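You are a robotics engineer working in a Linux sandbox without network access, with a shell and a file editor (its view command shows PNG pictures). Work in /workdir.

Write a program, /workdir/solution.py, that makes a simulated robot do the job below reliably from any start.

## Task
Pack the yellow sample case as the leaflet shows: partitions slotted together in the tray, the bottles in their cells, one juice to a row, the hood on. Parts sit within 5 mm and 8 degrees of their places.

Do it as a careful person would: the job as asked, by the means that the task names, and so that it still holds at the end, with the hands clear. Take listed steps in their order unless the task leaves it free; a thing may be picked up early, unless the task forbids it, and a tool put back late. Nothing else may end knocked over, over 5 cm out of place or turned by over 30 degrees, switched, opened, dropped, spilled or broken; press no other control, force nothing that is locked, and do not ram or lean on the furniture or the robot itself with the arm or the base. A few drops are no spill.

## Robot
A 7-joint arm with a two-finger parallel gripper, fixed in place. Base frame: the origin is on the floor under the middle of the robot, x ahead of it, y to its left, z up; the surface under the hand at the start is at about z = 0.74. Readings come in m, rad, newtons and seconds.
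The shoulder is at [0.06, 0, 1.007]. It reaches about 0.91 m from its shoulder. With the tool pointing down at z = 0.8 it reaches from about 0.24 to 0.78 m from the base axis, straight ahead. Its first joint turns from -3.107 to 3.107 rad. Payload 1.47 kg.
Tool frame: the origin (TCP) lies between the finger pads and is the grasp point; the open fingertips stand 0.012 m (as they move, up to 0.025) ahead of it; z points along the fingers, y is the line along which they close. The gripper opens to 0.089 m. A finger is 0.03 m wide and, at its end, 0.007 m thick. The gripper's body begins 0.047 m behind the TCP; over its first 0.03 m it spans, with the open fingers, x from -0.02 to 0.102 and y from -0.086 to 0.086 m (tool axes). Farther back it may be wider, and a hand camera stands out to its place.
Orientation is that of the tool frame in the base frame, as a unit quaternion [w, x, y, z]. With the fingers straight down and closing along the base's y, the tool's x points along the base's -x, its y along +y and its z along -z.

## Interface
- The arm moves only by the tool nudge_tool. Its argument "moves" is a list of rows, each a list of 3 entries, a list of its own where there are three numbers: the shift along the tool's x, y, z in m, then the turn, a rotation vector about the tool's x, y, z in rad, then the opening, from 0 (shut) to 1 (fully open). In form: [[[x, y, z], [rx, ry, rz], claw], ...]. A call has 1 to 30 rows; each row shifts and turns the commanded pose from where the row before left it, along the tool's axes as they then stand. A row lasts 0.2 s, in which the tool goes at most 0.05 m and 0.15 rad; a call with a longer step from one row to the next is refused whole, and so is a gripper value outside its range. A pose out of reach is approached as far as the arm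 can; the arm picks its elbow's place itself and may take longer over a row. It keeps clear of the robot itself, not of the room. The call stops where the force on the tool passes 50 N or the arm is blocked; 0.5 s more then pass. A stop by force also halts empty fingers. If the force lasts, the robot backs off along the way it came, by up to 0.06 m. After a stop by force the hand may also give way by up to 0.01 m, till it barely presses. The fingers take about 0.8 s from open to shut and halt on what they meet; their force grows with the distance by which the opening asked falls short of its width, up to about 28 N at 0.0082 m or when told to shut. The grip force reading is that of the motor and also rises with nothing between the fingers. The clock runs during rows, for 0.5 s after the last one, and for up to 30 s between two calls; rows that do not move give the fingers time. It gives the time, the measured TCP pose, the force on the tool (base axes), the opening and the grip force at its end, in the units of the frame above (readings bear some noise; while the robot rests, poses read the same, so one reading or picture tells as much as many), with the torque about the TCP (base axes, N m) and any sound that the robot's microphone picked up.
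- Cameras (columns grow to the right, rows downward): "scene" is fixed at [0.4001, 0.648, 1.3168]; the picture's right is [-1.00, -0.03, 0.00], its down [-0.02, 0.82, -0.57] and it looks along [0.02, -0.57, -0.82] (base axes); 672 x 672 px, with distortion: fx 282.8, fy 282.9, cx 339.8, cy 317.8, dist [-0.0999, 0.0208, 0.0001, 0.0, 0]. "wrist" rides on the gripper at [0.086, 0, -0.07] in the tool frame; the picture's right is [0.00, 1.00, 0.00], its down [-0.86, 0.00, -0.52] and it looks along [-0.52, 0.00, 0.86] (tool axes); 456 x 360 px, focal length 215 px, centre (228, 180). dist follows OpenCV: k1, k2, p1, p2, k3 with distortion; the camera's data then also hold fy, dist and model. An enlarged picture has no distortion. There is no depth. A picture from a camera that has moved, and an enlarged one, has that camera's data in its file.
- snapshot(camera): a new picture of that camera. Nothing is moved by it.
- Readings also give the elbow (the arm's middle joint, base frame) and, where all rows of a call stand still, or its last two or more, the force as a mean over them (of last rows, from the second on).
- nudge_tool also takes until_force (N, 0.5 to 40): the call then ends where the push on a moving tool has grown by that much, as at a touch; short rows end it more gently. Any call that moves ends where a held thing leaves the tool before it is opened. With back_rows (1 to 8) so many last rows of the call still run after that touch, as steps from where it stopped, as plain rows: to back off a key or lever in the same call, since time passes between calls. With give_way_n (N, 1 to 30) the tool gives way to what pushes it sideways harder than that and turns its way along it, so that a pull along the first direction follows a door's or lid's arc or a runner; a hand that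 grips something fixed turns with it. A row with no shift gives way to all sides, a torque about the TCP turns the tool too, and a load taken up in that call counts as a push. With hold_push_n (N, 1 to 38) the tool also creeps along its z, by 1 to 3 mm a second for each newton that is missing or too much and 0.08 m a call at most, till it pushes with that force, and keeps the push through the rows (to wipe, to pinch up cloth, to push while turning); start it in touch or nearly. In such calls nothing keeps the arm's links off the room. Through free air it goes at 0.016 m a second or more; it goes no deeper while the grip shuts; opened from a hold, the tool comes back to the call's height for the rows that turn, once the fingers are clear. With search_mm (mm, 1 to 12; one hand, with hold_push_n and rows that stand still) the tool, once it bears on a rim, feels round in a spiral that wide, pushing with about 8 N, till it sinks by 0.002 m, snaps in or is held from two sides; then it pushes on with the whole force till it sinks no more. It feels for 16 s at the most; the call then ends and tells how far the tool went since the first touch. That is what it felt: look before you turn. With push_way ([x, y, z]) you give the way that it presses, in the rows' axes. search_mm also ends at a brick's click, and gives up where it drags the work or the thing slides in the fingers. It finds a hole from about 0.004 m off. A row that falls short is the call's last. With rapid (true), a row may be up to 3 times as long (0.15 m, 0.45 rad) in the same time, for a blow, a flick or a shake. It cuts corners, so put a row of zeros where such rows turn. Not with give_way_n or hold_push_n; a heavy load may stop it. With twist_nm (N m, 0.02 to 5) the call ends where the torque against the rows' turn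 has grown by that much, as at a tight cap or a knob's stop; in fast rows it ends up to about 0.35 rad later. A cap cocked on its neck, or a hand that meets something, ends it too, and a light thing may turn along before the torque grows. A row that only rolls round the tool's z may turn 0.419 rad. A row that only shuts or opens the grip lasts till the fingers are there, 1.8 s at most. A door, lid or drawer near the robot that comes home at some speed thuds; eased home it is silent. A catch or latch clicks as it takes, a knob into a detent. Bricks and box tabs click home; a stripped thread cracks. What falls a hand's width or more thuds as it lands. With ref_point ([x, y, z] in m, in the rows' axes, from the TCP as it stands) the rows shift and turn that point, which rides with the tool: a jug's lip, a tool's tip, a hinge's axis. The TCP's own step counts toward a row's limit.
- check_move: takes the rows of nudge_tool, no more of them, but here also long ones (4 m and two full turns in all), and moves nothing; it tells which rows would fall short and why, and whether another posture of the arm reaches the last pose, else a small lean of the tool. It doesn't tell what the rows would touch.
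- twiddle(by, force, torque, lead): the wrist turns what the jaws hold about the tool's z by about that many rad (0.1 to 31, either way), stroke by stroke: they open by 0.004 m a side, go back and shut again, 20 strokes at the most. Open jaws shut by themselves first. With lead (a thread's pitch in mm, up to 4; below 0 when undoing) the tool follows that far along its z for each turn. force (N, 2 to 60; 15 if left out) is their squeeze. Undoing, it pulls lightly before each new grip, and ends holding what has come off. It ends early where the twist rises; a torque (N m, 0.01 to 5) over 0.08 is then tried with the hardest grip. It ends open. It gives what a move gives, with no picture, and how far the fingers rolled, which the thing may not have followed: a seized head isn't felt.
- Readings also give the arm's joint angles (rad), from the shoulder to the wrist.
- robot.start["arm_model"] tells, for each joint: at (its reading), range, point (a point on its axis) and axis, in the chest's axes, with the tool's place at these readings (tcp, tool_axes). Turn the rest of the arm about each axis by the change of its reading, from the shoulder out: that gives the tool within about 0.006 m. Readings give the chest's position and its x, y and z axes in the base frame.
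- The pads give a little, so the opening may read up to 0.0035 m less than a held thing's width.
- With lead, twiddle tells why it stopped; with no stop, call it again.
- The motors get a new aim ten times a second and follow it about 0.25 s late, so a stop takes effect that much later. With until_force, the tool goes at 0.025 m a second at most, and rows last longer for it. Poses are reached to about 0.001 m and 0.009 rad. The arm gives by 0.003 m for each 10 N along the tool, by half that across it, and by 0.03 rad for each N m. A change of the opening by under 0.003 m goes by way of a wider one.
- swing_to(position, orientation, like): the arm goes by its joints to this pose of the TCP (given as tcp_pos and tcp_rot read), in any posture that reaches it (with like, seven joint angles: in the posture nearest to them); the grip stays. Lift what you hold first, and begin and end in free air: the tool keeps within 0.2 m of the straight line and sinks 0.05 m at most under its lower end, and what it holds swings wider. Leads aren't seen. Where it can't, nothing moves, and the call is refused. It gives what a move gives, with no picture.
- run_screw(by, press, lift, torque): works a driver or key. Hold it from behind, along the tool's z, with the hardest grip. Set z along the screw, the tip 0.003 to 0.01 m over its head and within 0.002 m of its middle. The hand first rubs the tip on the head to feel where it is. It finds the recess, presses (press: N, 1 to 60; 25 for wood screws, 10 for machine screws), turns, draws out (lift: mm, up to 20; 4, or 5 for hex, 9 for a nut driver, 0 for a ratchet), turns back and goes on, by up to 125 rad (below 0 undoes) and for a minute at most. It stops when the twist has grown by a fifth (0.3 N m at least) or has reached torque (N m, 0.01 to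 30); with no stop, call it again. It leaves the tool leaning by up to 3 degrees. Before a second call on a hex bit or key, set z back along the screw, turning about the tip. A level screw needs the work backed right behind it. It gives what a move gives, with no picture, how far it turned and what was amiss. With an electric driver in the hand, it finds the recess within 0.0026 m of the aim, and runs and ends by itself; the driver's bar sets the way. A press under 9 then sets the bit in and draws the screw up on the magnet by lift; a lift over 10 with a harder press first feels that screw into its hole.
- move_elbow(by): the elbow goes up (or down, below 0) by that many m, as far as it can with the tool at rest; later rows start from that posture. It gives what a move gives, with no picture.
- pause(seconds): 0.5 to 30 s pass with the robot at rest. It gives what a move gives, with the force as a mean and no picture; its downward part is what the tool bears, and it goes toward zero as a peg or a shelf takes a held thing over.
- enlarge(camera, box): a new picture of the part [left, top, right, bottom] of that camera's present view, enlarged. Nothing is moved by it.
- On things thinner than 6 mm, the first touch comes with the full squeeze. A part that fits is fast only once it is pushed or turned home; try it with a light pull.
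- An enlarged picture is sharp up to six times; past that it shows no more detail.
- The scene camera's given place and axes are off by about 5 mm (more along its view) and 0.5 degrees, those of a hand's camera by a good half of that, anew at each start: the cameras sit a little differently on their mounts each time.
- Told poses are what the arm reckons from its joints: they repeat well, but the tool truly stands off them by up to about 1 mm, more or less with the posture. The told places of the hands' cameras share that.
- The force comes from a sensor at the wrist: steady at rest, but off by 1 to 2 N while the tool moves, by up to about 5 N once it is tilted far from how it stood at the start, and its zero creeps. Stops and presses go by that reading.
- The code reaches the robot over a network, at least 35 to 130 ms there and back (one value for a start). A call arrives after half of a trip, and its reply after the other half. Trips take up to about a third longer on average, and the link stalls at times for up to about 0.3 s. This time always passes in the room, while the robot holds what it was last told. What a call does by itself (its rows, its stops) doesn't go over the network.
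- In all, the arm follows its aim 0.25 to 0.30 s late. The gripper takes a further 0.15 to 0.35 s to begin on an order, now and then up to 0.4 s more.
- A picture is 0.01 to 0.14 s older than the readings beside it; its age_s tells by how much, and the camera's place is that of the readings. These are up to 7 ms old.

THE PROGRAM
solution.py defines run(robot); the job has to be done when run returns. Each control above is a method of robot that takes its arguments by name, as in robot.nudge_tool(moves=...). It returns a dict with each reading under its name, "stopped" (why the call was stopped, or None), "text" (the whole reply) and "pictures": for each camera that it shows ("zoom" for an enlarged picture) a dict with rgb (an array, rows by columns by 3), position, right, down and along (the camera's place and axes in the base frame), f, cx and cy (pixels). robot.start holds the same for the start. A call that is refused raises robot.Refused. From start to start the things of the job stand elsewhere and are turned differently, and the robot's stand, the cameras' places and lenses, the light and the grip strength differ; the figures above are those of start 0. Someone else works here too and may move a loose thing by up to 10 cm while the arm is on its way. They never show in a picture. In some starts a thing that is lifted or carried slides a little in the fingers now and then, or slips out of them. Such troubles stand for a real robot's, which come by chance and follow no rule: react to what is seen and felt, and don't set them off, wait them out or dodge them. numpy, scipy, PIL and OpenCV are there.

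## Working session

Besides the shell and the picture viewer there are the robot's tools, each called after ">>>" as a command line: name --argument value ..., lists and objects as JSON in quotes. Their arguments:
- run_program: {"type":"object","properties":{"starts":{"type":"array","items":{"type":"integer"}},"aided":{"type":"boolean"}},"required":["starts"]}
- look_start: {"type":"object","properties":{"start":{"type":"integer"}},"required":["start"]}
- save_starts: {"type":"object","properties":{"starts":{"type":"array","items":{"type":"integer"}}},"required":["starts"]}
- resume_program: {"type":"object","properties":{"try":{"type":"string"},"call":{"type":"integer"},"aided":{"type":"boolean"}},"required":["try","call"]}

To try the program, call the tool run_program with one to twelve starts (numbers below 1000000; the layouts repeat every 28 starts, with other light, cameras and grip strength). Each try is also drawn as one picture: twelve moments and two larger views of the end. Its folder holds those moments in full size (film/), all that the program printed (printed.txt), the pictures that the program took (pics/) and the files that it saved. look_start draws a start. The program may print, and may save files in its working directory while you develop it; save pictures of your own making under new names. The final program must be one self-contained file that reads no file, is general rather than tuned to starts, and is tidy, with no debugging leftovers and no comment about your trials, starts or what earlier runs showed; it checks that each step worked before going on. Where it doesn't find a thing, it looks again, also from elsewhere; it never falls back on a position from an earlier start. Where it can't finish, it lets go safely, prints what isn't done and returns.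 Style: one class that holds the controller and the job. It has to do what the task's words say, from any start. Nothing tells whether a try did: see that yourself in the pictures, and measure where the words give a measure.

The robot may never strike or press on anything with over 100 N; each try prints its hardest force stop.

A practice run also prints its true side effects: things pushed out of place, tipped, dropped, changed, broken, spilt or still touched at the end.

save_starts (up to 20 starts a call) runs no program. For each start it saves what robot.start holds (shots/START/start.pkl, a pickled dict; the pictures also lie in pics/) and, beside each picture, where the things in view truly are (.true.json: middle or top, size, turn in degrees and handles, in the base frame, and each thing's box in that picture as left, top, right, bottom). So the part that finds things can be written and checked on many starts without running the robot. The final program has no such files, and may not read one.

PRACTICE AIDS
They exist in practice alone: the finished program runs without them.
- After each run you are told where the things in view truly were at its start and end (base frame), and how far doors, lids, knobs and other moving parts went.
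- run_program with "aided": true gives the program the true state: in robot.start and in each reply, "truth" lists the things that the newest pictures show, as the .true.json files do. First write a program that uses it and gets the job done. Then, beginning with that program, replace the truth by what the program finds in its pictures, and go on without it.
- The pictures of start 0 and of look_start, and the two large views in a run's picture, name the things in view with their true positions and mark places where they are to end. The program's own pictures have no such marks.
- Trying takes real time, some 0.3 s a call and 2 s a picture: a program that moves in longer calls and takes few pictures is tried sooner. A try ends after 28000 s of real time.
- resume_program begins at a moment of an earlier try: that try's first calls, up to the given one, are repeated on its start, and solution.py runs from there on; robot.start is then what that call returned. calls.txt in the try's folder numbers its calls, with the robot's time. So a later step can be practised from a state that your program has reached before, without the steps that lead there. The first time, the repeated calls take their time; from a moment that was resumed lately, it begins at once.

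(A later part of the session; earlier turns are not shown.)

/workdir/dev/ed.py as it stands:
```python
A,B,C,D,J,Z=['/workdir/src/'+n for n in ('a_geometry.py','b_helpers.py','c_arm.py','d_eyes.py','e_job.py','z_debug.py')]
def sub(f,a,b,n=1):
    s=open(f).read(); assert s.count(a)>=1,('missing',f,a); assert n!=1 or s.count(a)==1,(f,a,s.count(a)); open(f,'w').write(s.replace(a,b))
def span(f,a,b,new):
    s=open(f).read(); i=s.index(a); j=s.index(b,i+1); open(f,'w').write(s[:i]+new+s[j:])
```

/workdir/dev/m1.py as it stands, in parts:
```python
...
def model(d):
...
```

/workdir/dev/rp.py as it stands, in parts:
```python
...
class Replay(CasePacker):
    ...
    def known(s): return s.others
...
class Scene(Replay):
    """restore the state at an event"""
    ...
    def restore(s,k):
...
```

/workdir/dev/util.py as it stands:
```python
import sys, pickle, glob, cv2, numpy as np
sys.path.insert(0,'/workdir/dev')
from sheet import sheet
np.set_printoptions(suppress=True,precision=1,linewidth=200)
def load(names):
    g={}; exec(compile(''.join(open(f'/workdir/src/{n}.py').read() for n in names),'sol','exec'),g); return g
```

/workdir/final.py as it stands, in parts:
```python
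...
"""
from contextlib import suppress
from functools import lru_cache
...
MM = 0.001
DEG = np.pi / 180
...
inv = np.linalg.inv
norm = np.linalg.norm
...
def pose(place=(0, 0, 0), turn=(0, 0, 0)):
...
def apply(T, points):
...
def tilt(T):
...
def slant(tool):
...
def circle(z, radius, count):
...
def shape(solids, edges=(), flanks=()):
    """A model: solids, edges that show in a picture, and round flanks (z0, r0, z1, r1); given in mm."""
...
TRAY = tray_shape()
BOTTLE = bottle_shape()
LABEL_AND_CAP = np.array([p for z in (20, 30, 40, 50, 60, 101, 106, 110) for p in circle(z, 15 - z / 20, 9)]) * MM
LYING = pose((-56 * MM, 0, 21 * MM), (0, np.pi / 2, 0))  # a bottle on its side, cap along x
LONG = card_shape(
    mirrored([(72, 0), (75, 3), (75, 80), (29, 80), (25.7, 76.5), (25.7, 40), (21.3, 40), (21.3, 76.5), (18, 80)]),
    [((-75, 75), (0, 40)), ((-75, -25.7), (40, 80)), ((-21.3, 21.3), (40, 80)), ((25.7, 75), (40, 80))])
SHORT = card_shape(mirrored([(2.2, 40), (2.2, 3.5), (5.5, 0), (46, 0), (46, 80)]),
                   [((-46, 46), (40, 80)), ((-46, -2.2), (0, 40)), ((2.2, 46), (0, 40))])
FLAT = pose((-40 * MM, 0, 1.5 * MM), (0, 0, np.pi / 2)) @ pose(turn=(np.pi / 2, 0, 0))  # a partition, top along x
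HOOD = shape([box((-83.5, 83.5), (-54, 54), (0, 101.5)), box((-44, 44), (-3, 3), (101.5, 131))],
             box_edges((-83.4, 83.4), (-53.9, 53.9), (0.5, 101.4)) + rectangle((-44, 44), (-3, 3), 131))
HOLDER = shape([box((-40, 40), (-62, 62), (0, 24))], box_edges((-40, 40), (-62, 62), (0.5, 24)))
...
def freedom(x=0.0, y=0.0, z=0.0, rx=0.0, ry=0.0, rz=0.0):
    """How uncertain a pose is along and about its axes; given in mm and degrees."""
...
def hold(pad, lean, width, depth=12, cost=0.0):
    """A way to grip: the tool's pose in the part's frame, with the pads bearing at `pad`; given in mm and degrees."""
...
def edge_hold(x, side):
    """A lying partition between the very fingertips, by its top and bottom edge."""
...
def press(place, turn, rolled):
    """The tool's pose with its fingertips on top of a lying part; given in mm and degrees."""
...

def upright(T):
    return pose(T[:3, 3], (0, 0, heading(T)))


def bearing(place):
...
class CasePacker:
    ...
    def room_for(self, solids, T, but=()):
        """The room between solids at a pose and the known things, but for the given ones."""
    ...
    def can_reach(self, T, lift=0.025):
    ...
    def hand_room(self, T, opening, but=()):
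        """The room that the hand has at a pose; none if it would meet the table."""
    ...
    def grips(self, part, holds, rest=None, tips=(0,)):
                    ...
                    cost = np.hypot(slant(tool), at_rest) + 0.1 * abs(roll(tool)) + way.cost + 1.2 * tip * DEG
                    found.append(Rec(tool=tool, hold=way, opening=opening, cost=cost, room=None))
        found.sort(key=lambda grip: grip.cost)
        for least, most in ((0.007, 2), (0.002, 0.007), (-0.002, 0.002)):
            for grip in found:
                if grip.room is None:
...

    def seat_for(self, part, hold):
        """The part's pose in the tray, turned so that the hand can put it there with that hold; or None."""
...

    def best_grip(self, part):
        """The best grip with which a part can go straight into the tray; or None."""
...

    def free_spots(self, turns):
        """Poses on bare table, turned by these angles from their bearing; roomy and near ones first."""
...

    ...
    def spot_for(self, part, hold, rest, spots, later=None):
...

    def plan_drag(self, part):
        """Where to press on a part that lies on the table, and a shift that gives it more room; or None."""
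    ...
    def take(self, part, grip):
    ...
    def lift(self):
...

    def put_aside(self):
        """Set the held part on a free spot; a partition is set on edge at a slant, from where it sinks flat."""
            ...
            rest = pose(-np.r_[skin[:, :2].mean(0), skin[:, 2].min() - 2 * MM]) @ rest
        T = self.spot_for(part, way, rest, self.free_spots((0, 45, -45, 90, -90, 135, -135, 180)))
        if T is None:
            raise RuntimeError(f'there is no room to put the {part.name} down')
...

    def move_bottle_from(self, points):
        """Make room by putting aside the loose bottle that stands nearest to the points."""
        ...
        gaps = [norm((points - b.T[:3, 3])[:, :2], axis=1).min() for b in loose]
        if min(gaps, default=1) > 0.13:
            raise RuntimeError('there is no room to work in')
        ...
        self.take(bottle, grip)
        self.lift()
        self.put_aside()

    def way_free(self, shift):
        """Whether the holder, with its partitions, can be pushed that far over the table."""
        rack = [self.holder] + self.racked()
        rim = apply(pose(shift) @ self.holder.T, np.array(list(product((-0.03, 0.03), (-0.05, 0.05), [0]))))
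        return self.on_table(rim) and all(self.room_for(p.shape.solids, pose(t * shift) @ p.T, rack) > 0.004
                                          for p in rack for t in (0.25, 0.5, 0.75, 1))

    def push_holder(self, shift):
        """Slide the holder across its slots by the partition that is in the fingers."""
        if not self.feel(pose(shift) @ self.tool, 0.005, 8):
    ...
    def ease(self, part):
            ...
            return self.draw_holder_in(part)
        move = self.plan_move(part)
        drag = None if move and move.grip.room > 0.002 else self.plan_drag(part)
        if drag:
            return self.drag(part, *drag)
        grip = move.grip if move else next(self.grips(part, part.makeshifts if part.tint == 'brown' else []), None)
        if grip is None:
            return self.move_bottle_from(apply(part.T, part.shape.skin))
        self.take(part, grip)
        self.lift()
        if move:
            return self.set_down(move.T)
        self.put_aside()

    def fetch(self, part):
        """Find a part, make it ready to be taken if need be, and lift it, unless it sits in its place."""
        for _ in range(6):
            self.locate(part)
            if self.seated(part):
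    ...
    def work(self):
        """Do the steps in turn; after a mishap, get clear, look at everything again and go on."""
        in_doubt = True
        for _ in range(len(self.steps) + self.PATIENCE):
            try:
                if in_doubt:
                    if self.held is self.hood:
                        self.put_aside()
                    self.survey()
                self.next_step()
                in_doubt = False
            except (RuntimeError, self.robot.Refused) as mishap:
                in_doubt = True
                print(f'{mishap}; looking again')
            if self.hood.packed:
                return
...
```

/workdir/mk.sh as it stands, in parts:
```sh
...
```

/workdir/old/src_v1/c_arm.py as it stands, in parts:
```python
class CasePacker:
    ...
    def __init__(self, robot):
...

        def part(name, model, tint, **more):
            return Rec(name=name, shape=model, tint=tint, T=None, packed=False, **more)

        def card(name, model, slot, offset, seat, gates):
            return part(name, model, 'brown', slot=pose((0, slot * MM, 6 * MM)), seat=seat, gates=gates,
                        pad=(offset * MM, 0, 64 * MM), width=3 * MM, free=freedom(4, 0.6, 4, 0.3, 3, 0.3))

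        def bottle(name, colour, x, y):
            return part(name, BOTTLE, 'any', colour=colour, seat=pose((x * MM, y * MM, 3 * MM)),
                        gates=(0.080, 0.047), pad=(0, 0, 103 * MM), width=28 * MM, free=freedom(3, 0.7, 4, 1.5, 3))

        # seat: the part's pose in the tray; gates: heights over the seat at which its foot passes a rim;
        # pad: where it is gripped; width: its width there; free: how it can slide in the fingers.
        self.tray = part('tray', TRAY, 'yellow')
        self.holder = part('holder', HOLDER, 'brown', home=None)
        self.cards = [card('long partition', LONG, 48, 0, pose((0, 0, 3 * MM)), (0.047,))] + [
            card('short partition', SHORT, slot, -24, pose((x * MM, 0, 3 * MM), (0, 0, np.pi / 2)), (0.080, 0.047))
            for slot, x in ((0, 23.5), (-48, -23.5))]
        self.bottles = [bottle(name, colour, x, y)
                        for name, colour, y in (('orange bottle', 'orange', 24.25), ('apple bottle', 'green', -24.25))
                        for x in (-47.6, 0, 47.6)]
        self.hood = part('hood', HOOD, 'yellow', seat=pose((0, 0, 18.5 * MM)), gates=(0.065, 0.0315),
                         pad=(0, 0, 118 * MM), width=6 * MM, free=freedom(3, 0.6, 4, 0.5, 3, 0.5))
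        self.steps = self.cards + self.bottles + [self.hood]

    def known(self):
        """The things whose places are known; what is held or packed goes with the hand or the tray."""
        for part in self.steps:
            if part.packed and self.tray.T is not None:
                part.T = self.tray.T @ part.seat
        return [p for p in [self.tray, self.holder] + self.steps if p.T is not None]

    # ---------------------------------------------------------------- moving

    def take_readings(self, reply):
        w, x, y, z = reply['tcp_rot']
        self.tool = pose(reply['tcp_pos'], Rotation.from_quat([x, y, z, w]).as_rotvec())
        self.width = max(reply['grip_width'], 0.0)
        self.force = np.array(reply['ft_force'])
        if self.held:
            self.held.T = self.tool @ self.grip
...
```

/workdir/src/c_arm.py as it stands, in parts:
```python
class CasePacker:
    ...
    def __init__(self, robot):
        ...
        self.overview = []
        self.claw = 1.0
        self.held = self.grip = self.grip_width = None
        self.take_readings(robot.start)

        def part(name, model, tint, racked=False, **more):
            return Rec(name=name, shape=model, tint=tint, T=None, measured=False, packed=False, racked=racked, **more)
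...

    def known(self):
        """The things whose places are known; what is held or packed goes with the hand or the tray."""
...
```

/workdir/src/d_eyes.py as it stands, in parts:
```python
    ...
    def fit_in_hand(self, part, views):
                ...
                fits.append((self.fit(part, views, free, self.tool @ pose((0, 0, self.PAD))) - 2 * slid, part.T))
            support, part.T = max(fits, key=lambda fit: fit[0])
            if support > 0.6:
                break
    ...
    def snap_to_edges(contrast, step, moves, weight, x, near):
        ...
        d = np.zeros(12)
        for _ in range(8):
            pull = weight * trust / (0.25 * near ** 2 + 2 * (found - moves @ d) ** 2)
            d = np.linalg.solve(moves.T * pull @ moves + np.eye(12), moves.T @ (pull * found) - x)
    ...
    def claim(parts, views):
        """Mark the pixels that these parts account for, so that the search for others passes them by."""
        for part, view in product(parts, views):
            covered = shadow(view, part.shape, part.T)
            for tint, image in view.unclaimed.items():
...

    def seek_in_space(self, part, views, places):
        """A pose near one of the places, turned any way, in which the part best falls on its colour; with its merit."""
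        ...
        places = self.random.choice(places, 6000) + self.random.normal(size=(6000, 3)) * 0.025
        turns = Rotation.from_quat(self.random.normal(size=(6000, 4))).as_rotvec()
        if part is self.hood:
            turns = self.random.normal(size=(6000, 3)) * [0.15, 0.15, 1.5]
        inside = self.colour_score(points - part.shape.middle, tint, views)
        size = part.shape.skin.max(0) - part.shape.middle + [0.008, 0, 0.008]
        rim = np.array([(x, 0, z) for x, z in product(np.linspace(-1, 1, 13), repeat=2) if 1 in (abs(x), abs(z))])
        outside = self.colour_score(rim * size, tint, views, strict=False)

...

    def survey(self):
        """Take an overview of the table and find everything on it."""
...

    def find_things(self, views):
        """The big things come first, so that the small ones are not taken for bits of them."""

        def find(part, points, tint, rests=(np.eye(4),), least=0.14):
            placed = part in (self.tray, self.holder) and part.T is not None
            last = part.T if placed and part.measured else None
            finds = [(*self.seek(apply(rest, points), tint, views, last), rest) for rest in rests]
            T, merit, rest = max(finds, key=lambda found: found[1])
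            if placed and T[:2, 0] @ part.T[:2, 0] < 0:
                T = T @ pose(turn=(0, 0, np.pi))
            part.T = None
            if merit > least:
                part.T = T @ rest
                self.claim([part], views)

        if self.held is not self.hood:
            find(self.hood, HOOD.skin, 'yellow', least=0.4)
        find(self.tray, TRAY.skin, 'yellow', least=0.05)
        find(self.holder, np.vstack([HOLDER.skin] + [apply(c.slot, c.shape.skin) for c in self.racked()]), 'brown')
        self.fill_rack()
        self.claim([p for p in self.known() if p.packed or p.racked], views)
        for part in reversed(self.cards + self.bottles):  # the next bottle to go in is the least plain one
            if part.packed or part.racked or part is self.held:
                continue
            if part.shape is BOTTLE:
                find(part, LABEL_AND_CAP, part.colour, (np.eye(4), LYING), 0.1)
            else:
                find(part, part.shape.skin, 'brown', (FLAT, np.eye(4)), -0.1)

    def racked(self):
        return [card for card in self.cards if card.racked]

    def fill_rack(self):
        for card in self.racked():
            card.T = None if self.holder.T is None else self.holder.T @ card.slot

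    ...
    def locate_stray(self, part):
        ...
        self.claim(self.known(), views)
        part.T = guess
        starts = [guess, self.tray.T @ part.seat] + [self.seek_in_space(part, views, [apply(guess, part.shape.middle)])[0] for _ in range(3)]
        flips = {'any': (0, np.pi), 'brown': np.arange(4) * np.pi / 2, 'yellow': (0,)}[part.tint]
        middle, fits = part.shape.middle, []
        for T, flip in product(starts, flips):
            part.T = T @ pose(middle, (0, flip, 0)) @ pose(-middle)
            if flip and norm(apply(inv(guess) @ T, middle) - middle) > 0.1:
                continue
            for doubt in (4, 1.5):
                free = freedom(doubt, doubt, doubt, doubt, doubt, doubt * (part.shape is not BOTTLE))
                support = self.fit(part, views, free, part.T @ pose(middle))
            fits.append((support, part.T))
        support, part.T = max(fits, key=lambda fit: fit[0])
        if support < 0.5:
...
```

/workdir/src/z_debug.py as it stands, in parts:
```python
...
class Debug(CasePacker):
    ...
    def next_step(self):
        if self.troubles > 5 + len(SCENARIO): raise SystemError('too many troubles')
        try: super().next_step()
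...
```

```bash
cd /workdir && PYTHONPATH=dev python - <<'E'
from ed import *
span(C,'        def part(name, model','    def known(self):','''        def part(name, model, tint, **more):
            return Rec(**{'name': name, 'shape': model, 'tint': tint, 'colour': tint, 'marks': model.skin, 'T': None,
                          'measured': False, 'packed': False, 'racked': False, 'rests': [], 'makeshifts': [],
                          'edge_holds': [], 'presses': [], **more})

        def card(name, model, slot, pads, seat, gates):
            end = model.skin[:, 0].max() / MM - 14
            rim = [(x * end, 0, z) for x, z in product((-1, 0, 1), (14, 40, 66)) if (x, z) != (0, 40)]
            return part(name, model, 'brown', racked=True, slot=pose((0, slot * MM, 6 * MM)), seat=seat, gates=gates,
                        holds=[hold((x, 0, 64), lean, 3, cost=abs(x - pads[0]) / 100)
                               for x in pads for lean in range(-16, 17, 2)],
                        makeshifts=[hold(pad, lean, 3) for pad in rim for lean in range(0, 360, 20)],
                        edge_holds=[edge_hold(x, side) for x in np.linspace(-end, end, 5) for side in (1, -1)],
                        presses=[press((x * end, 1.5, 40), (90, 0, 0), rolled)
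                                 for x in (0, -0.6, 0.6) for rolled in range(0, 360, 90)],
                        free=freedom(4, 0.6, 4, 0.3, 3, 0.3))

        def bottle(name, colour, x, y):
            return part(name, BOTTLE, 'any', colour=colour, marks=LABEL_AND_CAP, rests=[np.eye(4), LYING],
                        seat=pose((x * MM, y * MM, 3 * MM)), gates=(0.080, 0.047),
                        holds=[hold((0, 0, 103), lean, 28) for lean in range(-15, 46, 3)],
                        makeshifts=[hold((0, 0, z), lean, 42, 16, abs(z - 56) / 150)
                                    for z in (25, 56) for lean in range(-180, 180, 15)],
                        presses=[press((17, 0, z), (0, -90, 0), rolled) for z in (45, 20, 58) for rolled in (0, 180)],
                        free=freedom(3, 0.7, 4, 1.5, 3))

        # tint: the colour along its edges; colour: the one by which it is searched, which shows at its marks;
        # rests: how it may be on the table; seat: its pose in the tray; gates: heights over the seat at which its
        # foot passes a rim; holds: grips with which it can go in; makeshifts, edge_holds: other grips;
        # presses: where to drag it by when it lies; free: how it can slide in the fingers.
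        self.tray = part('tray', TRAY, 'yellow')
        self.holder = part('holder', HOLDER, 'brown', home=None)
        self.cards = [card('long partition', LONG, 48, (4, -18, 45), pose((0, 0, 3 * MM)), (0.047,))] + [
            card(f'short partition {n}', SHORT, slot, (-24, 24), pose((x * MM, 0, 3 * MM), (0, 0, np.pi / 2)),
                 (0.080, 0.047)) for n, slot, x in ((1, 0, 23.5), (2, -48, -23.5))]
        self.bottles = [bottle(f'{juice} bottle {n}', colour, 47.6 * (n - 2), y) for juice, colour, y
                        in (('orange', 'orange', 24.25), ('apple', 'green', -24.25)) for n in (1, 2, 3)]
        self.hood = part('hood', HOOD, 'yellow', rests=[np.eye(4)], seat=pose((0, 0, 18.5 * MM)),
                         gates=(0.065, 0.0315), holds=[hold((0, 0, 118), lean, 6) for lean in range(-16, 17, 2)],
                         free=freedom(3, 0.6, 4, 0.5, 3, 0.5))
        self.steps = self.cards + self.bottles + [self.hood]

''')
span(D,'    def seek_in_space(','        turns = Rotation.from_quat','''    def seek_in_space(self, part, views, place):
        """A pose near a place, turned any way, in which the part best falls on its colour; with its merit."""
        places = place + self.random.normal(size=(6000, 3)) * 0.025
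''')
sub(D,"self.colour_score(points - part.shape.middle, tint, views)","self.colour_score(part.marks - part.shape.middle, part.colour, views)")
sub(D,"self.colour_score(rim * size, tint, views, strict=False)","self.colour_score(rim * size, part.colour, views, strict=False)")
span(D,'    def find_things(self, views):','    def racked(self):','''    def find_things(self, views):
        """The big things come first, so that the small ones are not taken for bits of them."""
        if self.held is not self.hood:
            self.find_loose(self.hood, views)
        self.find_standing(self.tray, TRAY.skin, views)
        cards = [apply(card.slot, card.shape.skin) for card in self.racked()]
        self.find_standing(self.holder, np.vstack([HOLDER.skin] + cards), views)
        self.fill_rack()
        self.claim([p for p in self.known() if p.packed or p.racked], views)
        for part in reversed(self.cards + self.bottles):  # the next bottle to go in is the least plain one
            if not (part.packed or part.racked or part is self.held):
                self.find_loose(part, views)

    def find_standing(self, part, points, views):
        """Find the tray or the holder, and keep track of which end is which."""
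        T, merit = self.seek(points, part.colour, views, part.T if part.measured else None)
        if part.T is not None and T[:2, 0] @ part.T[:2, 0] < 0:
            T = T @ pose(turn=(0, 0, np.pi))
        part.T = T if merit > 0.08 else None
        self.claim([part], views)

    def find_loose(self, part, views):
        """Find a part at rest on the table, or else leaning or lying on other things."""
        finds = []
        for rest in part.rests:
            T, merit = self.seek(apply(rest, part.marks), part.colour, views)
            finds.append((merit, T @ rest))
        if all(merit < (0.75 if part is self.hood else 0.35) for merit, _ in finds):
            T, merit = self.seek_in_space(part, views, self.densest(part.colour, views))
            finds.append((merit - 0.08, T))
        merit, T = max(finds, key=lambda found: found[0])
        part.T = T if merit > 0 else None
        self.claim([part], views)

''')
sub(D,'''        for part, view in product(parts, views):
''','''        for part, view in product([part for part in parts if part.T is not None], views):
''')
span(D,'''        part.T = guess
        starts =''','''        support, part.T = max(fits, key=lambda fit: fit[0])
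        if support < 0.5:''','''        middle, fits = part.shape.middle, []
        starts = [guess] + [self.seek_in_space(part, views, apply(guess, middle))[0] for _ in range(3)]
        flips = {'any': (0, np.pi), 'brown': np.arange(4) * np.pi / 2, 'yellow': (0,)}[part.tint]
        starts = [T @ pose(middle, (0, flip, 0)) @ pose(-middle) for T in starts for flip in flips]
        for part.T in starts + [self.tray.T @ part.seat]:
            for doubt in (4, 1.5):
                free = freedom(doubt, doubt, doubt, doubt, doubt, doubt * (part.shape is not BOTTLE))
                support = self.fit(part, views, free, part.T @ pose(middle))
            fits.append((support + 0.02 * part.T[2, 2], part.T))
''')
# planner
span(J,'    def best_grip(self, part):','    def free_spots(','''    def righting_grips(self, part, holds):
        """The grips with which a part can be held upright."""
        lies = part.tint == 'brown' and tilt(part.T) > 35 * DEG
        return self.grips(part, holds, np.eye(4), (0, 12, 25) if lies else (0,))

    def best_grip(self, part):
        """The best grip with which a part can go straight into the tray; or None."""
        if part.shape is BOTTLE and tilt(part.T) > 35 * DEG:  # it would swing about its cap
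            return None
        grips = self.righting_grips(part, part.holds)
        return next((grip for grip in grips if self.seat_for(part, grip.hold) is not None), None)

''')
span(J,'    def free_spots(','    def plan_drag(','''    def free_spots(self, turns, shunned=()):
        """Poses on bare table, turned by these angles from their bearing; roomy and near ones first."""
        spots = self.table_grid(0.035, 0.33, 0.67)
        spots = spots[apply(inv(self.table), spots)[:, 0] > 0.06]
        taken = [apply(p.T, p.shape.skin) for p in self.known() + [self.leaflet] if p is not self.held]
        room = cKDTree(np.vstack(taken + list(shunned))[:, :2]).query(spots[:, :2])[0]
        merit = np.minimum(room, 0.14) - 0.12 * norm(spots - self.tool[:3, 3], axis=1)
        spots = [s for s in spots[np.argsort(-merit)[:80]] if self.on_table(s + np.array(circle(0, 0.065, 12)))]
        return [pose(spot, (0, 0, bearing(spot) + turn * DEG)) for spot in spots[:20] for turn in turns]

    def edge_spots(self, place):
        """Poses at which a flat partition juts out over the table's edge; those near a place first."""
        spots = [self.table @ pose((0.011, y, 0), (0, 0, np.pi)) for y in np.arange(-0.7, 0.7, 0.025)]
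        beneath = np.array(list(product((-0.01, -0.06), (-0.1, 0, 0.1), [0])))
        return sorted((T for T in spots if self.on_table(apply(T, beneath))), key=lambda T: norm(T[:3, 3] - place))

    def resting_places(self, part):
        """Where a stray part could be put, the better kind first: the holds to take it by, how it would rest,
        the spots, and the holds by which it is to be taken from there."""
        half_turns = np.eye(4), pose(turn=(0, 0, np.pi))
        if part.shape is BOTTLE:
            yield part.makeshifts, np.eye(4), self.free_spots(range(0, 360, 30)), part.holds
            for turn in half_turns:
                yield part.makeshifts, LYING @ turn, self.free_spots((180, 135, -135, 90, -90)), part.makeshifts
        if part.tint == 'brown':
            for turn in half_turns:
                yield part.edge_holds, FLAT @ turn, self.edge_spots(part.T[:3, 3]), part.holds

    def places_for(self, part, hold, rest, spots):
        """The poses on the spots at which the part can be set down with that hold."""
        for spot in spots:
            T = spot @ rest
            if (self.can_reach(T @ hold.T) and self.room_for(part.shape.solids, T, [part]) > 0.02
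                    and self.hand_room(T @ hold.T, min(hold.width + 0.024, 0.088), [part]) > 0.006
                    and self.joints_allow(T @ hold.T)):
                yield T

    def plan_move(self, part):
        """A grip on a stray part and a pose to bring it to, from which it can be set upright; or None."""
        for holds, rest, spots, later in self.resting_places(part):
            tried = []
            for grip in self.grips(part, holds, rest):
                if any(grip.hold is way for way in tried):
                    continue
                tried.append(grip.hold)
                for T in self.places_for(part, grip.hold, rest, spots):
                    with supposed(part, T):
                        second = next(self.righting_grips(part, later), None)
                    if second and second.room > 0.002:
                        return Rec(grip=grip, T=T)

''')
sub(B,'def upright(T):','''@contextmanager
def supposed(part, T):
    """Plan as if a part were at another pose."""
    before, part.T = part.T, T
    try:
        yield
    finally:
        part.T = before


def upright(T):''')
sub(A,'from contextlib import suppress','from contextlib import ExitStack, contextmanager, suppress')
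sub(J,'''    def put_aside(self):''','''    def put_aside(self, shunned=()):''')
sub(J,'''        T = self.spot_for(part, way, rest, self.free_spots((0, 45, -45, 90, -90, 135, -135, 180)))
''','''        spots = self.free_spots((0, 45, -45, 90, -90, 135, -135, 180), shunned)
        T = next(self.places_for(part, way, rest, spots), None)
''')
span(J,'    def move_bottle_from(','        if min(gaps, default=1)','''    def standing_bottles(self):
        return [b for b in self.bottles if b.T is not None and not b.packed and self.stands(b)]

    def move_bottle_from(self, points):
        """Make room by putting aside the loose bottle that stands nearest to the points."""
        loose = self.standing_bottles()
        gaps = [norm((points - b.T[:3, 3])[:, :2], axis=1).min() for b in loose]
''')
sub(J,'''        self.lift()
        self.put_aside()

    def way_free(''','''        self.lift()
        self.put_aside([points])

    def make_room(self, part):
        """Move a bottle from beside a stray part, or from where that part would have to be put."""
        with ExitStack() as as_if:
            for bottle in self.standing_bottles():
                as_if.enter_context(supposed(bottle, None if bottle is not part else part.T))
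            move = self.plan_move(part)
        self.move_bottle_from(np.vstack([apply(T, part.shape.skin) for T in (part.T, move.T if move else part.T)]))

    def way_free(''')
span(J,'        move = self.plan_move(part)\n        drag =','    def fetch(self','''        move = self.plan_move(part)
        grip = move.grip if move else next(self.grips(part, part.makeshifts + part.edge_holds), None)
        drag = None if grip and grip.room > 0.002 else self.plan_drag(part)
        if drag:
            self.drag(part, *drag)
        elif move or (grip and grip.hold.width < 0.01):
            self.take(part, grip)
            self.lift()
            self.set_down(move.T) if move else self.put_aside()
        else:
            self.make_room(part)

''')
sub(J,"        for _ in range(6):\n            self.locate(part)","        for _ in range(8):\n            self.locate(part)")
sub(J,'''                for T in self.places_for(part, grip.hold, rest, spots):''','''                for T in self.places_for(part, grip.hold, rest, spots):''')
sub(Z,"    def survey(self):","""    def seek_in_space(self, part, views, place):
        T, m = super().seek_in_space(part, views, place); self.merits.append('S%.0f' % (m * 100)); return T, m
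    def survey(self):""")
E
./mk.sh; cd dev; export OMP_NUM_THREADS=1; python t3.py 029_start121,029_start117,029_start116,029_start114 | cut -c1-150; python - <<'E'
from rp import *
for run,k in (('029_start121',15),('029_start121',34),('029_start116',5),('029_start117',23),('028_start118',9),('023_start120',3)):
    r=Scene(run); p=r.restore(k); r.joints_allow=lambda T:True
    if r.leaflet.T is None: r.find_leaflet()
    t=time.time(); m=r.plan_move(p); print(run,k,m and (round(slant(m.grip.tool)/DEG),m.grip.opening,round(m.grip.room,4),(m.T[:3,3]*1e3).round(),round(tilt(m.T)/DEG)),'%.1fs'%(time.time()-t))
E
```

```text
029_start121 2 long partition FAIL 2.3s (array([170.1, 228. , -26. ]), 0, 27) 0.03
029_start121 4 long partition FAIL 3.9s (array([ 42.2, -66.5, -26. ]), 0, 27) 0.08
029_start121 6 long partition FAIL 3.5s (array([174.1, 205.4, -26. ]), 0, 27) 0.10
029_start121 8 long partition FAIL 1.3s (array([163.8, 256.3, -26. ]), 0, 27) 0.29
029_start121 10 long partition FAIL 3.9s (array([ 36.9, -57.8, -26. ]), 0, 27) 0.13
029_start117 2 long partition ok 3.6s (array([0.3, 0.8, 0.4]), 17, 17) 0.90
029_start117 4 long partition ok 3.7s (array([1. , 0.8, 0.9]), 12, 12) 0.83
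029_start117 6 short partition 1 FAIL 2.8s (array([148.7, 199.8,  -6. ]), 0, 90) 0.19
029_start117 8 short partition 1 FAIL 3.0s (array([141.8, 223.8,  -6. ]), 0, 90) 0.13
029_start117 10 short partition 1 ok 2.9s (array([-0. ,  0.9,  0.1]), 90, 90) 0.88
029_start116 2 long partition ok 4.1s (array([-0.1,  0.5,  0.8]), 37, 37) 0.89
029_start116 4 long partition ok 4.7s (array([0.2, 0. , 0.4]), 112, 112) 0.87
029_start116 6 long partition ok 4.5s (array([0.1, 0.2, 0.8]), 90, 90) 0.90
029_start116 8 long partition ok 4.3s (array([ 0.2, -0.2,  0.9]), 90, 90) 0.92
029_start116 10 long partition ok 4.3s (array([ 0.4, -0. ,  0.9]), 90, 90) 0.90
029_start114 3 long partition ok 4.8s (array([0.1, 0.2, 0.7]), 64, 64) 0.81
029_start114 5 long partition ok 4.7s (array([0.6, 0.5, 1.2]), 90, 90) 0.88
029_start114 7 short partition 1 ok 3.6s (array([0.6, 0.3, 1.2]), 90, 90) 0.97
029_start114 9 short partition 1 ok 3.3s (array([ 0.4, -0.3,  1.1]), 91, 90) 0.94
029_start114 11 short partition 2 ok 3.7s (array([ 0.6,  0.3, -0. ]), 90, 90) 0.95
029_start121 15 (0, 0.088, np.float64(0.004), array([407., 160., 741.]), 90) 0.1s
029_start121 34 (1, 0.088, np.float64(0.004), array([408., 160., 741.]), 90) 0.2s
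029_start116 5 (25, 0.088, np.float64(0.0038), array([162., 404., 741.]), 90) 0.3s
029_start117 23 (1, 0.088, np.float64(0.004), array([ 39., 526., 741.]), 90) 0.3s
028_start118 9 (14, np.float64(0.066), np.float64(0.0121), array([593., 149., 761.]), 90) 0.3s
023_start120 3 (1, np.float64(0.051000000000000004), np.float64(-0.0005), array([ 676., -247.,  761.]), 90) 0.3s
```

```bash
cd /workdir && PYTHONPATH=dev python - <<'E'
from ed import *
sub(C,"        self.claw = 1.0\n","        self.mishaps = 0  # in a row\n        self.claw = 1.0\n")
sub(J,'''                    found.append(Rec(tool=tool, hold=way, opening=opening, cost=cost, room=None))
        found.sort(key=lambda grip: grip.cost)
''','''                    found.append(Rec(tool=tool, hold=way, opening=opening, cost=cost, room=None))
        whim = 0.2 * max(self.mishaps - 1, 0)  # what keeps going wrong is tried in another way
        found.sort(key=lambda grip: grip.cost + whim * self.random.random())
''')
span(J,'        in_doubt = True\n        for _ in range','            if self.hood.packed:','''        for _ in range(len(self.steps) + self.PATIENCE):
            try:
                if self.mishaps or not self.overview:
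                    if self.held is self.hood:
                        self.put_aside()
                    self.survey()
                self.next_step()
                self.mishaps = 0
            except (RuntimeError, self.robot.Refused) as mishap:
                self.mishaps += 1
                print(f'{mishap}; looking again')
''')
sub(J,'''            self.set_down(move.T) if move else self.put_aside()
''','''            if move:
                return self.set_down(move.T)
            self.put_aside()
''')
sub(Z,"if self.troubles > 5 + len(SCENARIO)","if self.troubles > 4 + len(SCENARIO)")
E
./mk.sh "['long partition','short partition 1','short partition 2','!orange bottle 1']"; grep -n "PACK hood" runs/028_start1{19,20}/log.txt
```

```text
runs/028_start119/log.txt:128:PACK hood t580
runs/028_start120/log.txt:127:PACK hood t588
```

>>> run_program --starts '[116,117,121,122,123]' --aided true

```text
start 116: the program ran to its end; ended at 651 s after 1608 calls; force stops 0; side effects: jc long on the floor; picture: runs/030_start116/film.png
truly, at the start (base frame, m): shelf tray middle [0.35, 0.48, 0.765], turned 46.0 degrees; long partition middle [0.043, 0.733, 0.786], turned -28.0 degrees; short partition middle [-0.002, 0.649, 0.786], turned -28.0 degrees; short partition middle [0.02, 0.691, 0.786], turned -28.0 degrees; orange juice bottle middle [0.169, 0.52, 0.796], turned 163.0 degrees; orange juice bottle middle [0.204, 0.589, 0.796], turned 37.0 degrees; orange juice bottle middle [0.201, 0.43, 0.796], turned 111.0 degrees; apple juice bottle middle [0.329, 0.259, 0.796], turned 67.0 degrees; apple juice bottle middle [0.267, 0.319, 0.796], turned -61.0 degrees; apple juice bottle middle [0.461, 0.306, 0.796], turned -68.0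 degrees; case hood middle [0.466, 0.154, 0.805], turned -46.0 degrees
truly, at the end (base frame, m): shelf tray middle [0.35, 0.479, 0.765], turned 46.0 degrees; short partition middle [-0.002, 0.649, 0.786], turned -28.0 degrees; short partition middle [0.02, 0.691, 0.786], turned -28.0 degrees; orange juice bottle middle [0.169, 0.52, 0.796], turned 163.0 degrees; orange juice bottle middle [0.204, 0.589, 0.796], turned 37.0 degrees; orange juice bottle middle [0.201, 0.43, 0.796], turned 111.0 degrees; apple juice bottle middle [0.329, 0.259, 0.796], turned 67.0 degrees; apple juice bottle middle [0.267, 0.319, 0.796], turned -61.0 degrees; apple juice bottle middle [0.461, 0.306, 0.796], turned -68.0 degrees; case hood middle [0.466, 0.154, 0.805], turned -46.0 degrees; partition holder middle [0.02, 0.69, 0.752], turned -28.0 degrees
test drop; looking again
the long partition is not where it seemed to be; looking again
the long partition or the tray was not found; looking again
the long partition is not where it seemed to be; looking again
the long partition or the tray was not found; looking again
the long partition is not where it seemed to be; looking again
the long partition is not where it seemed to be; looking again
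the long partition is not where it seemed to be; looking again
the long partition or the tray was not found; looking again
stop too many troubles

start 117: the program ran to its end; ended at 531 s after 390 calls; force stops 0; side effects: none; picture: runs/030_start117/film.png
truly, at the start (base frame, m): shelf tray middle [0.32, 0.519, 0.765], turned -39.0 degrees; long partition middle [0.081, 0.714, 0.786], turned -56.0 degrees; short partition middle [0.001, 0.661, 0.786], turned -56.0 degrees; short partition middle [0.041, 0.687, 0.786], turned -56.0 degrees; orange juice bottle middle [0.272, 0.655, 0.796], turned 144.0 degrees; orange juice bottle middle [0.118, 0.493, 0.796], turned -19.0 degrees; orange juice bottle middle [0.391, 0.393, 0.796], turned -39.0 degrees; apple juice bottle middle [0.298, 0.336, 0.796], turned 40.0 degrees; apple juice bottle middle [0.449, 0.432, 0.796], turned 159.0 degrees; apple juice bottle middle [0.51, 0.342, 0.796], turned 44.0 degrees; case hood middle [0.518, 0.154, 0.805], turned -166.0 degrees
truly, at the end (base frame, m): shelf tray middle [0.318, 0.519, 0.765], turned -39.0 degrees; long partition middle [0.317, 0.519, 0.783], turned -39.0 degrees; short partition middle [0.336, 0.503, 0.783], turned -129.0 degrees; short partition middle [0.299, 0.534, 0.783], turned 51.0 degrees; orange juice bottle middle [0.272, 0.655, 0.796], turned 144.0 degrees; orange juice bottle middle [0.118, 0.493, 0.796], turned -19.0 degrees; orange juice bottle middle [0.391, 0.393, 0.796], turned -39.0 degrees; apple juice bottle middle [0.298, 0.336, 0.796], turned 40.0 degrees; apple juice bottle middle [0.449, 0.432, 0.796], turned 159.0 degrees; apple juice bottle middle [0.51, 0.342, 0.796], turned 44.0 degrees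; case hood middle [0.518, 0.154, 0.805], turned -166.0 degrees; leaflet middle [0.424, 0.761, 0.873], turned -37.0 degrees; partition holder middle [0.041, 0.687, 0.752], turned -56.0 degrees
test drop; looking again
test drop; looking again
test drop; looking again
stop

start 121: the program ran to its end; ended at 851 s after 552 calls; force stops 0; side effects: none; picture: runs/030_start121/film.png
truly, at the start (base frame, m): shelf tray middle [0.205, 0.545, 0.765], turned 133.0 degrees; long partition middle [0.04, 0.661, 0.786], turned -33.0 degrees; short partition middle [-0.013, 0.581, 0.786], turned -33.0 degrees; short partition middle [0.014, 0.621, 0.786], turned -33.0 degrees; orange juice bottle middle [0.081, 0.724, 0.796], turned -8.0 degrees; orange juice bottle middle [-0.084, 0.758, 0.796], turned 170.0 degrees; orange juice bottle middle [0.149, 0.422, 0.796], turned -60.0 degrees; apple juice bottle middle [0.254, 0.364, 0.796], turned 67.0 degrees; apple juice bottle middle [0.246, 0.644, 0.796], turned -26.0 degrees; apple juice bottle middle [0.398, 0.459, 0.796], turned -175.0 degrees; case hood middle [0.552, 0.273, 0.805], turned 103.0 degrees
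truly, at the end (base frame, m): shelf tray middle [0.203, 0.505, 0.765], turned 145.0 degrees; long partition middle [0.081, 0.576, 0.779], turned -88.0 degrees; short partition middle [-0.022, 0.555, 0.786], turned -44.0 degrees; short partition middle [0.008, 0.584, 0.786], turned -44.0 degrees; orange juice bottle middle [0.081, 0.724, 0.796], turned -8.0 degrees; orange juice bottle middle [-0.084, 0.758, 0.796], turned 170.0 degrees; orange juice bottle middle [0.149, 0.422, 0.796], turned -60.0 degrees; apple juice bottle middle [0.254, 0.364, 0.796], turned 67.0 degrees; apple juice bottle middle [0.246, 0.644, 0.796], turned -26.0 degrees; apple juice bottle middle [0.398, 0.459, 0.796], turned -175.0 degrees; case hood middle [0.552, 0.273, 0.805], turned 103.0 degrees
test drop; looking again
the long partition is not where it seemed to be; looking again
the long partition is not where it seemed to be; looking again
the long partition is not where it seemed to be; looking again
the long partition is not where it seemed to be; looking again
the long partition is not where it seemed to be; looking again
the long partition is not where it seemed to be; looking again
the long partition is not where it seemed to be; looking again
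the long partition is not where it seemed to be; looking again
stop too many troubles

start 122: the program ran to its end; ended at 1041 s after 628 calls; force stops 0; side effects: none; picture: runs/030_start122/film.png
truly, at the start (base frame, m): shelf tray middle [0.571, 0.242, 0.765], turned 179.0 degrees; long partition middle [0.541, 0.457, 0.786], turned -112.0 degrees; short partition middle [0.452, 0.492, 0.786], turned -112.0 degrees; short partition middle [0.497, 0.475, 0.786], turned -112.0 degrees; orange juice bottle middle [0.512, 0.341, 0.796], turned -29.0 degrees; orange juice bottle middle [0.354, 0.441, 0.796], turned -56.0 degrees; orange juice bottle middle [0.418, 0.276, 0.796], turned 124.0 degrees; apple juice bottle middle [0.628, 0.048, 0.796], turned 157.0 degrees; apple juice bottle middle [0.403, 0.088, 0.796], turned 140.0 degrees; apple juice bottle middle [0.408, 0.167, 0.796], turned -17.0 degrees; case hood middle [0.478, -0.222, 0.805], turned -105.0 degrees
truly, at the end (base frame, m): shelf tray middle [0.549, 0.23, 0.765], turned 178.0 degrees; long partition middle [0.548, 0.23, 0.783], turned -2.0 degrees; short partition middle [0.573, 0.23, 0.783], turned 88.0 degrees; short partition middle [0.525, 0.231, 0.783], turned -93.0 degrees; orange juice bottle middle [0.491, -0.019, 0.796], turned -92.0 degrees; orange juice bottle middle [0.354, 0.441, 0.796], turned -56.0 degrees; apple juice bottle middle [0.628, 0.048, 0.796], turned 157.0 degrees; apple juice bottle middle [0.403, 0.088, 0.796], turned 140.0 degrees; apple juice bottle middle [0.408, 0.167, 0.796], turned -17.0 degrees; case hood middle [0.478, -0.222, 0.805], turned -105.0 degrees; leaflet middle [0.822, 0.198, 0.873], turned -86.0 degrees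; partition holder middle [0.495, 0.475, 0.752], turned -112.0 degrees
test drop; looking again
the orange bottle 3 slipped out of the fingers; looking again
test drop; looking again
test drop; looking again
stop

start 123: the program ran to its end; ended at 480 s after 374 calls; force stops 0; side effects: none; picture: runs/030_start123/film.png
truly, at the start (base frame, m): shelf tray middle [0.305, 0.449, 0.765], turned 69.0 degrees; long partition middle [0.139, 0.669, 0.786], turned -18.0 degrees; short partition middle [0.109, 0.578, 0.786], turned -18.0 degrees; short partition middle [0.124, 0.623, 0.786], turned -18.0 degrees; orange juice bottle middle [0.035, 0.743, 0.796], turned -154.0 degrees; orange juice bottle middle [0.294, 0.647, 0.796], turned -43.0 degrees; orange juice bottle middle [0.389, 0.594, 0.796], turned 56.0 degrees; apple juice bottle middle [0.384, 0.23, 0.796], turned -89.0 degrees; apple juice bottle middle [0.236, 0.576, 0.796], turned -170.0 degrees; apple juice bottle middle [0.441, 0.527, 0.796], turned -132.0 degrees; case hood middle [0.56, 0.324, 0.805], turned 38.0 degrees; partition holder middle [0.123, 0.622, 0.752], turned -18.0 degrees
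truly, at the end (base frame, m): shelf tray middle [0.296, 0.464, 0.765], turned 67.0 degrees; long partition middle [0.296, 0.464, 0.783], turned -113.0 degrees; short partition middle [0.305, 0.486, 0.783], turned 157.0 degrees; short partition middle [0.287, 0.442, 0.783], turned 157.0 degrees; orange juice bottle middle [0.035, 0.743, 0.796], turned -154.0 degrees; orange juice bottle middle [0.294, 0.647, 0.796], turned -43.0 degrees; orange juice bottle middle [0.389, 0.594, 0.796], turned 56.0 degrees; apple juice bottle middle [0.236, 0.575, 0.796], turned -168.0 degrees; apple juice bottle middle [0.441, 0.527, 0.796], turned -132.0 degrees; case hood middle [0.56, 0.324, 0.805], turned 38.0 degrees; partition holder middle [0.123, 0.621, 0.752], turned -19.0 degrees; leaflet middle [0.493, 0.71, 0.873], turned -49.0 degrees
test drop; looking again
test drop; looking again
the short partition 1 or the tray was not found; looking again
test drop; looking again
stop
```

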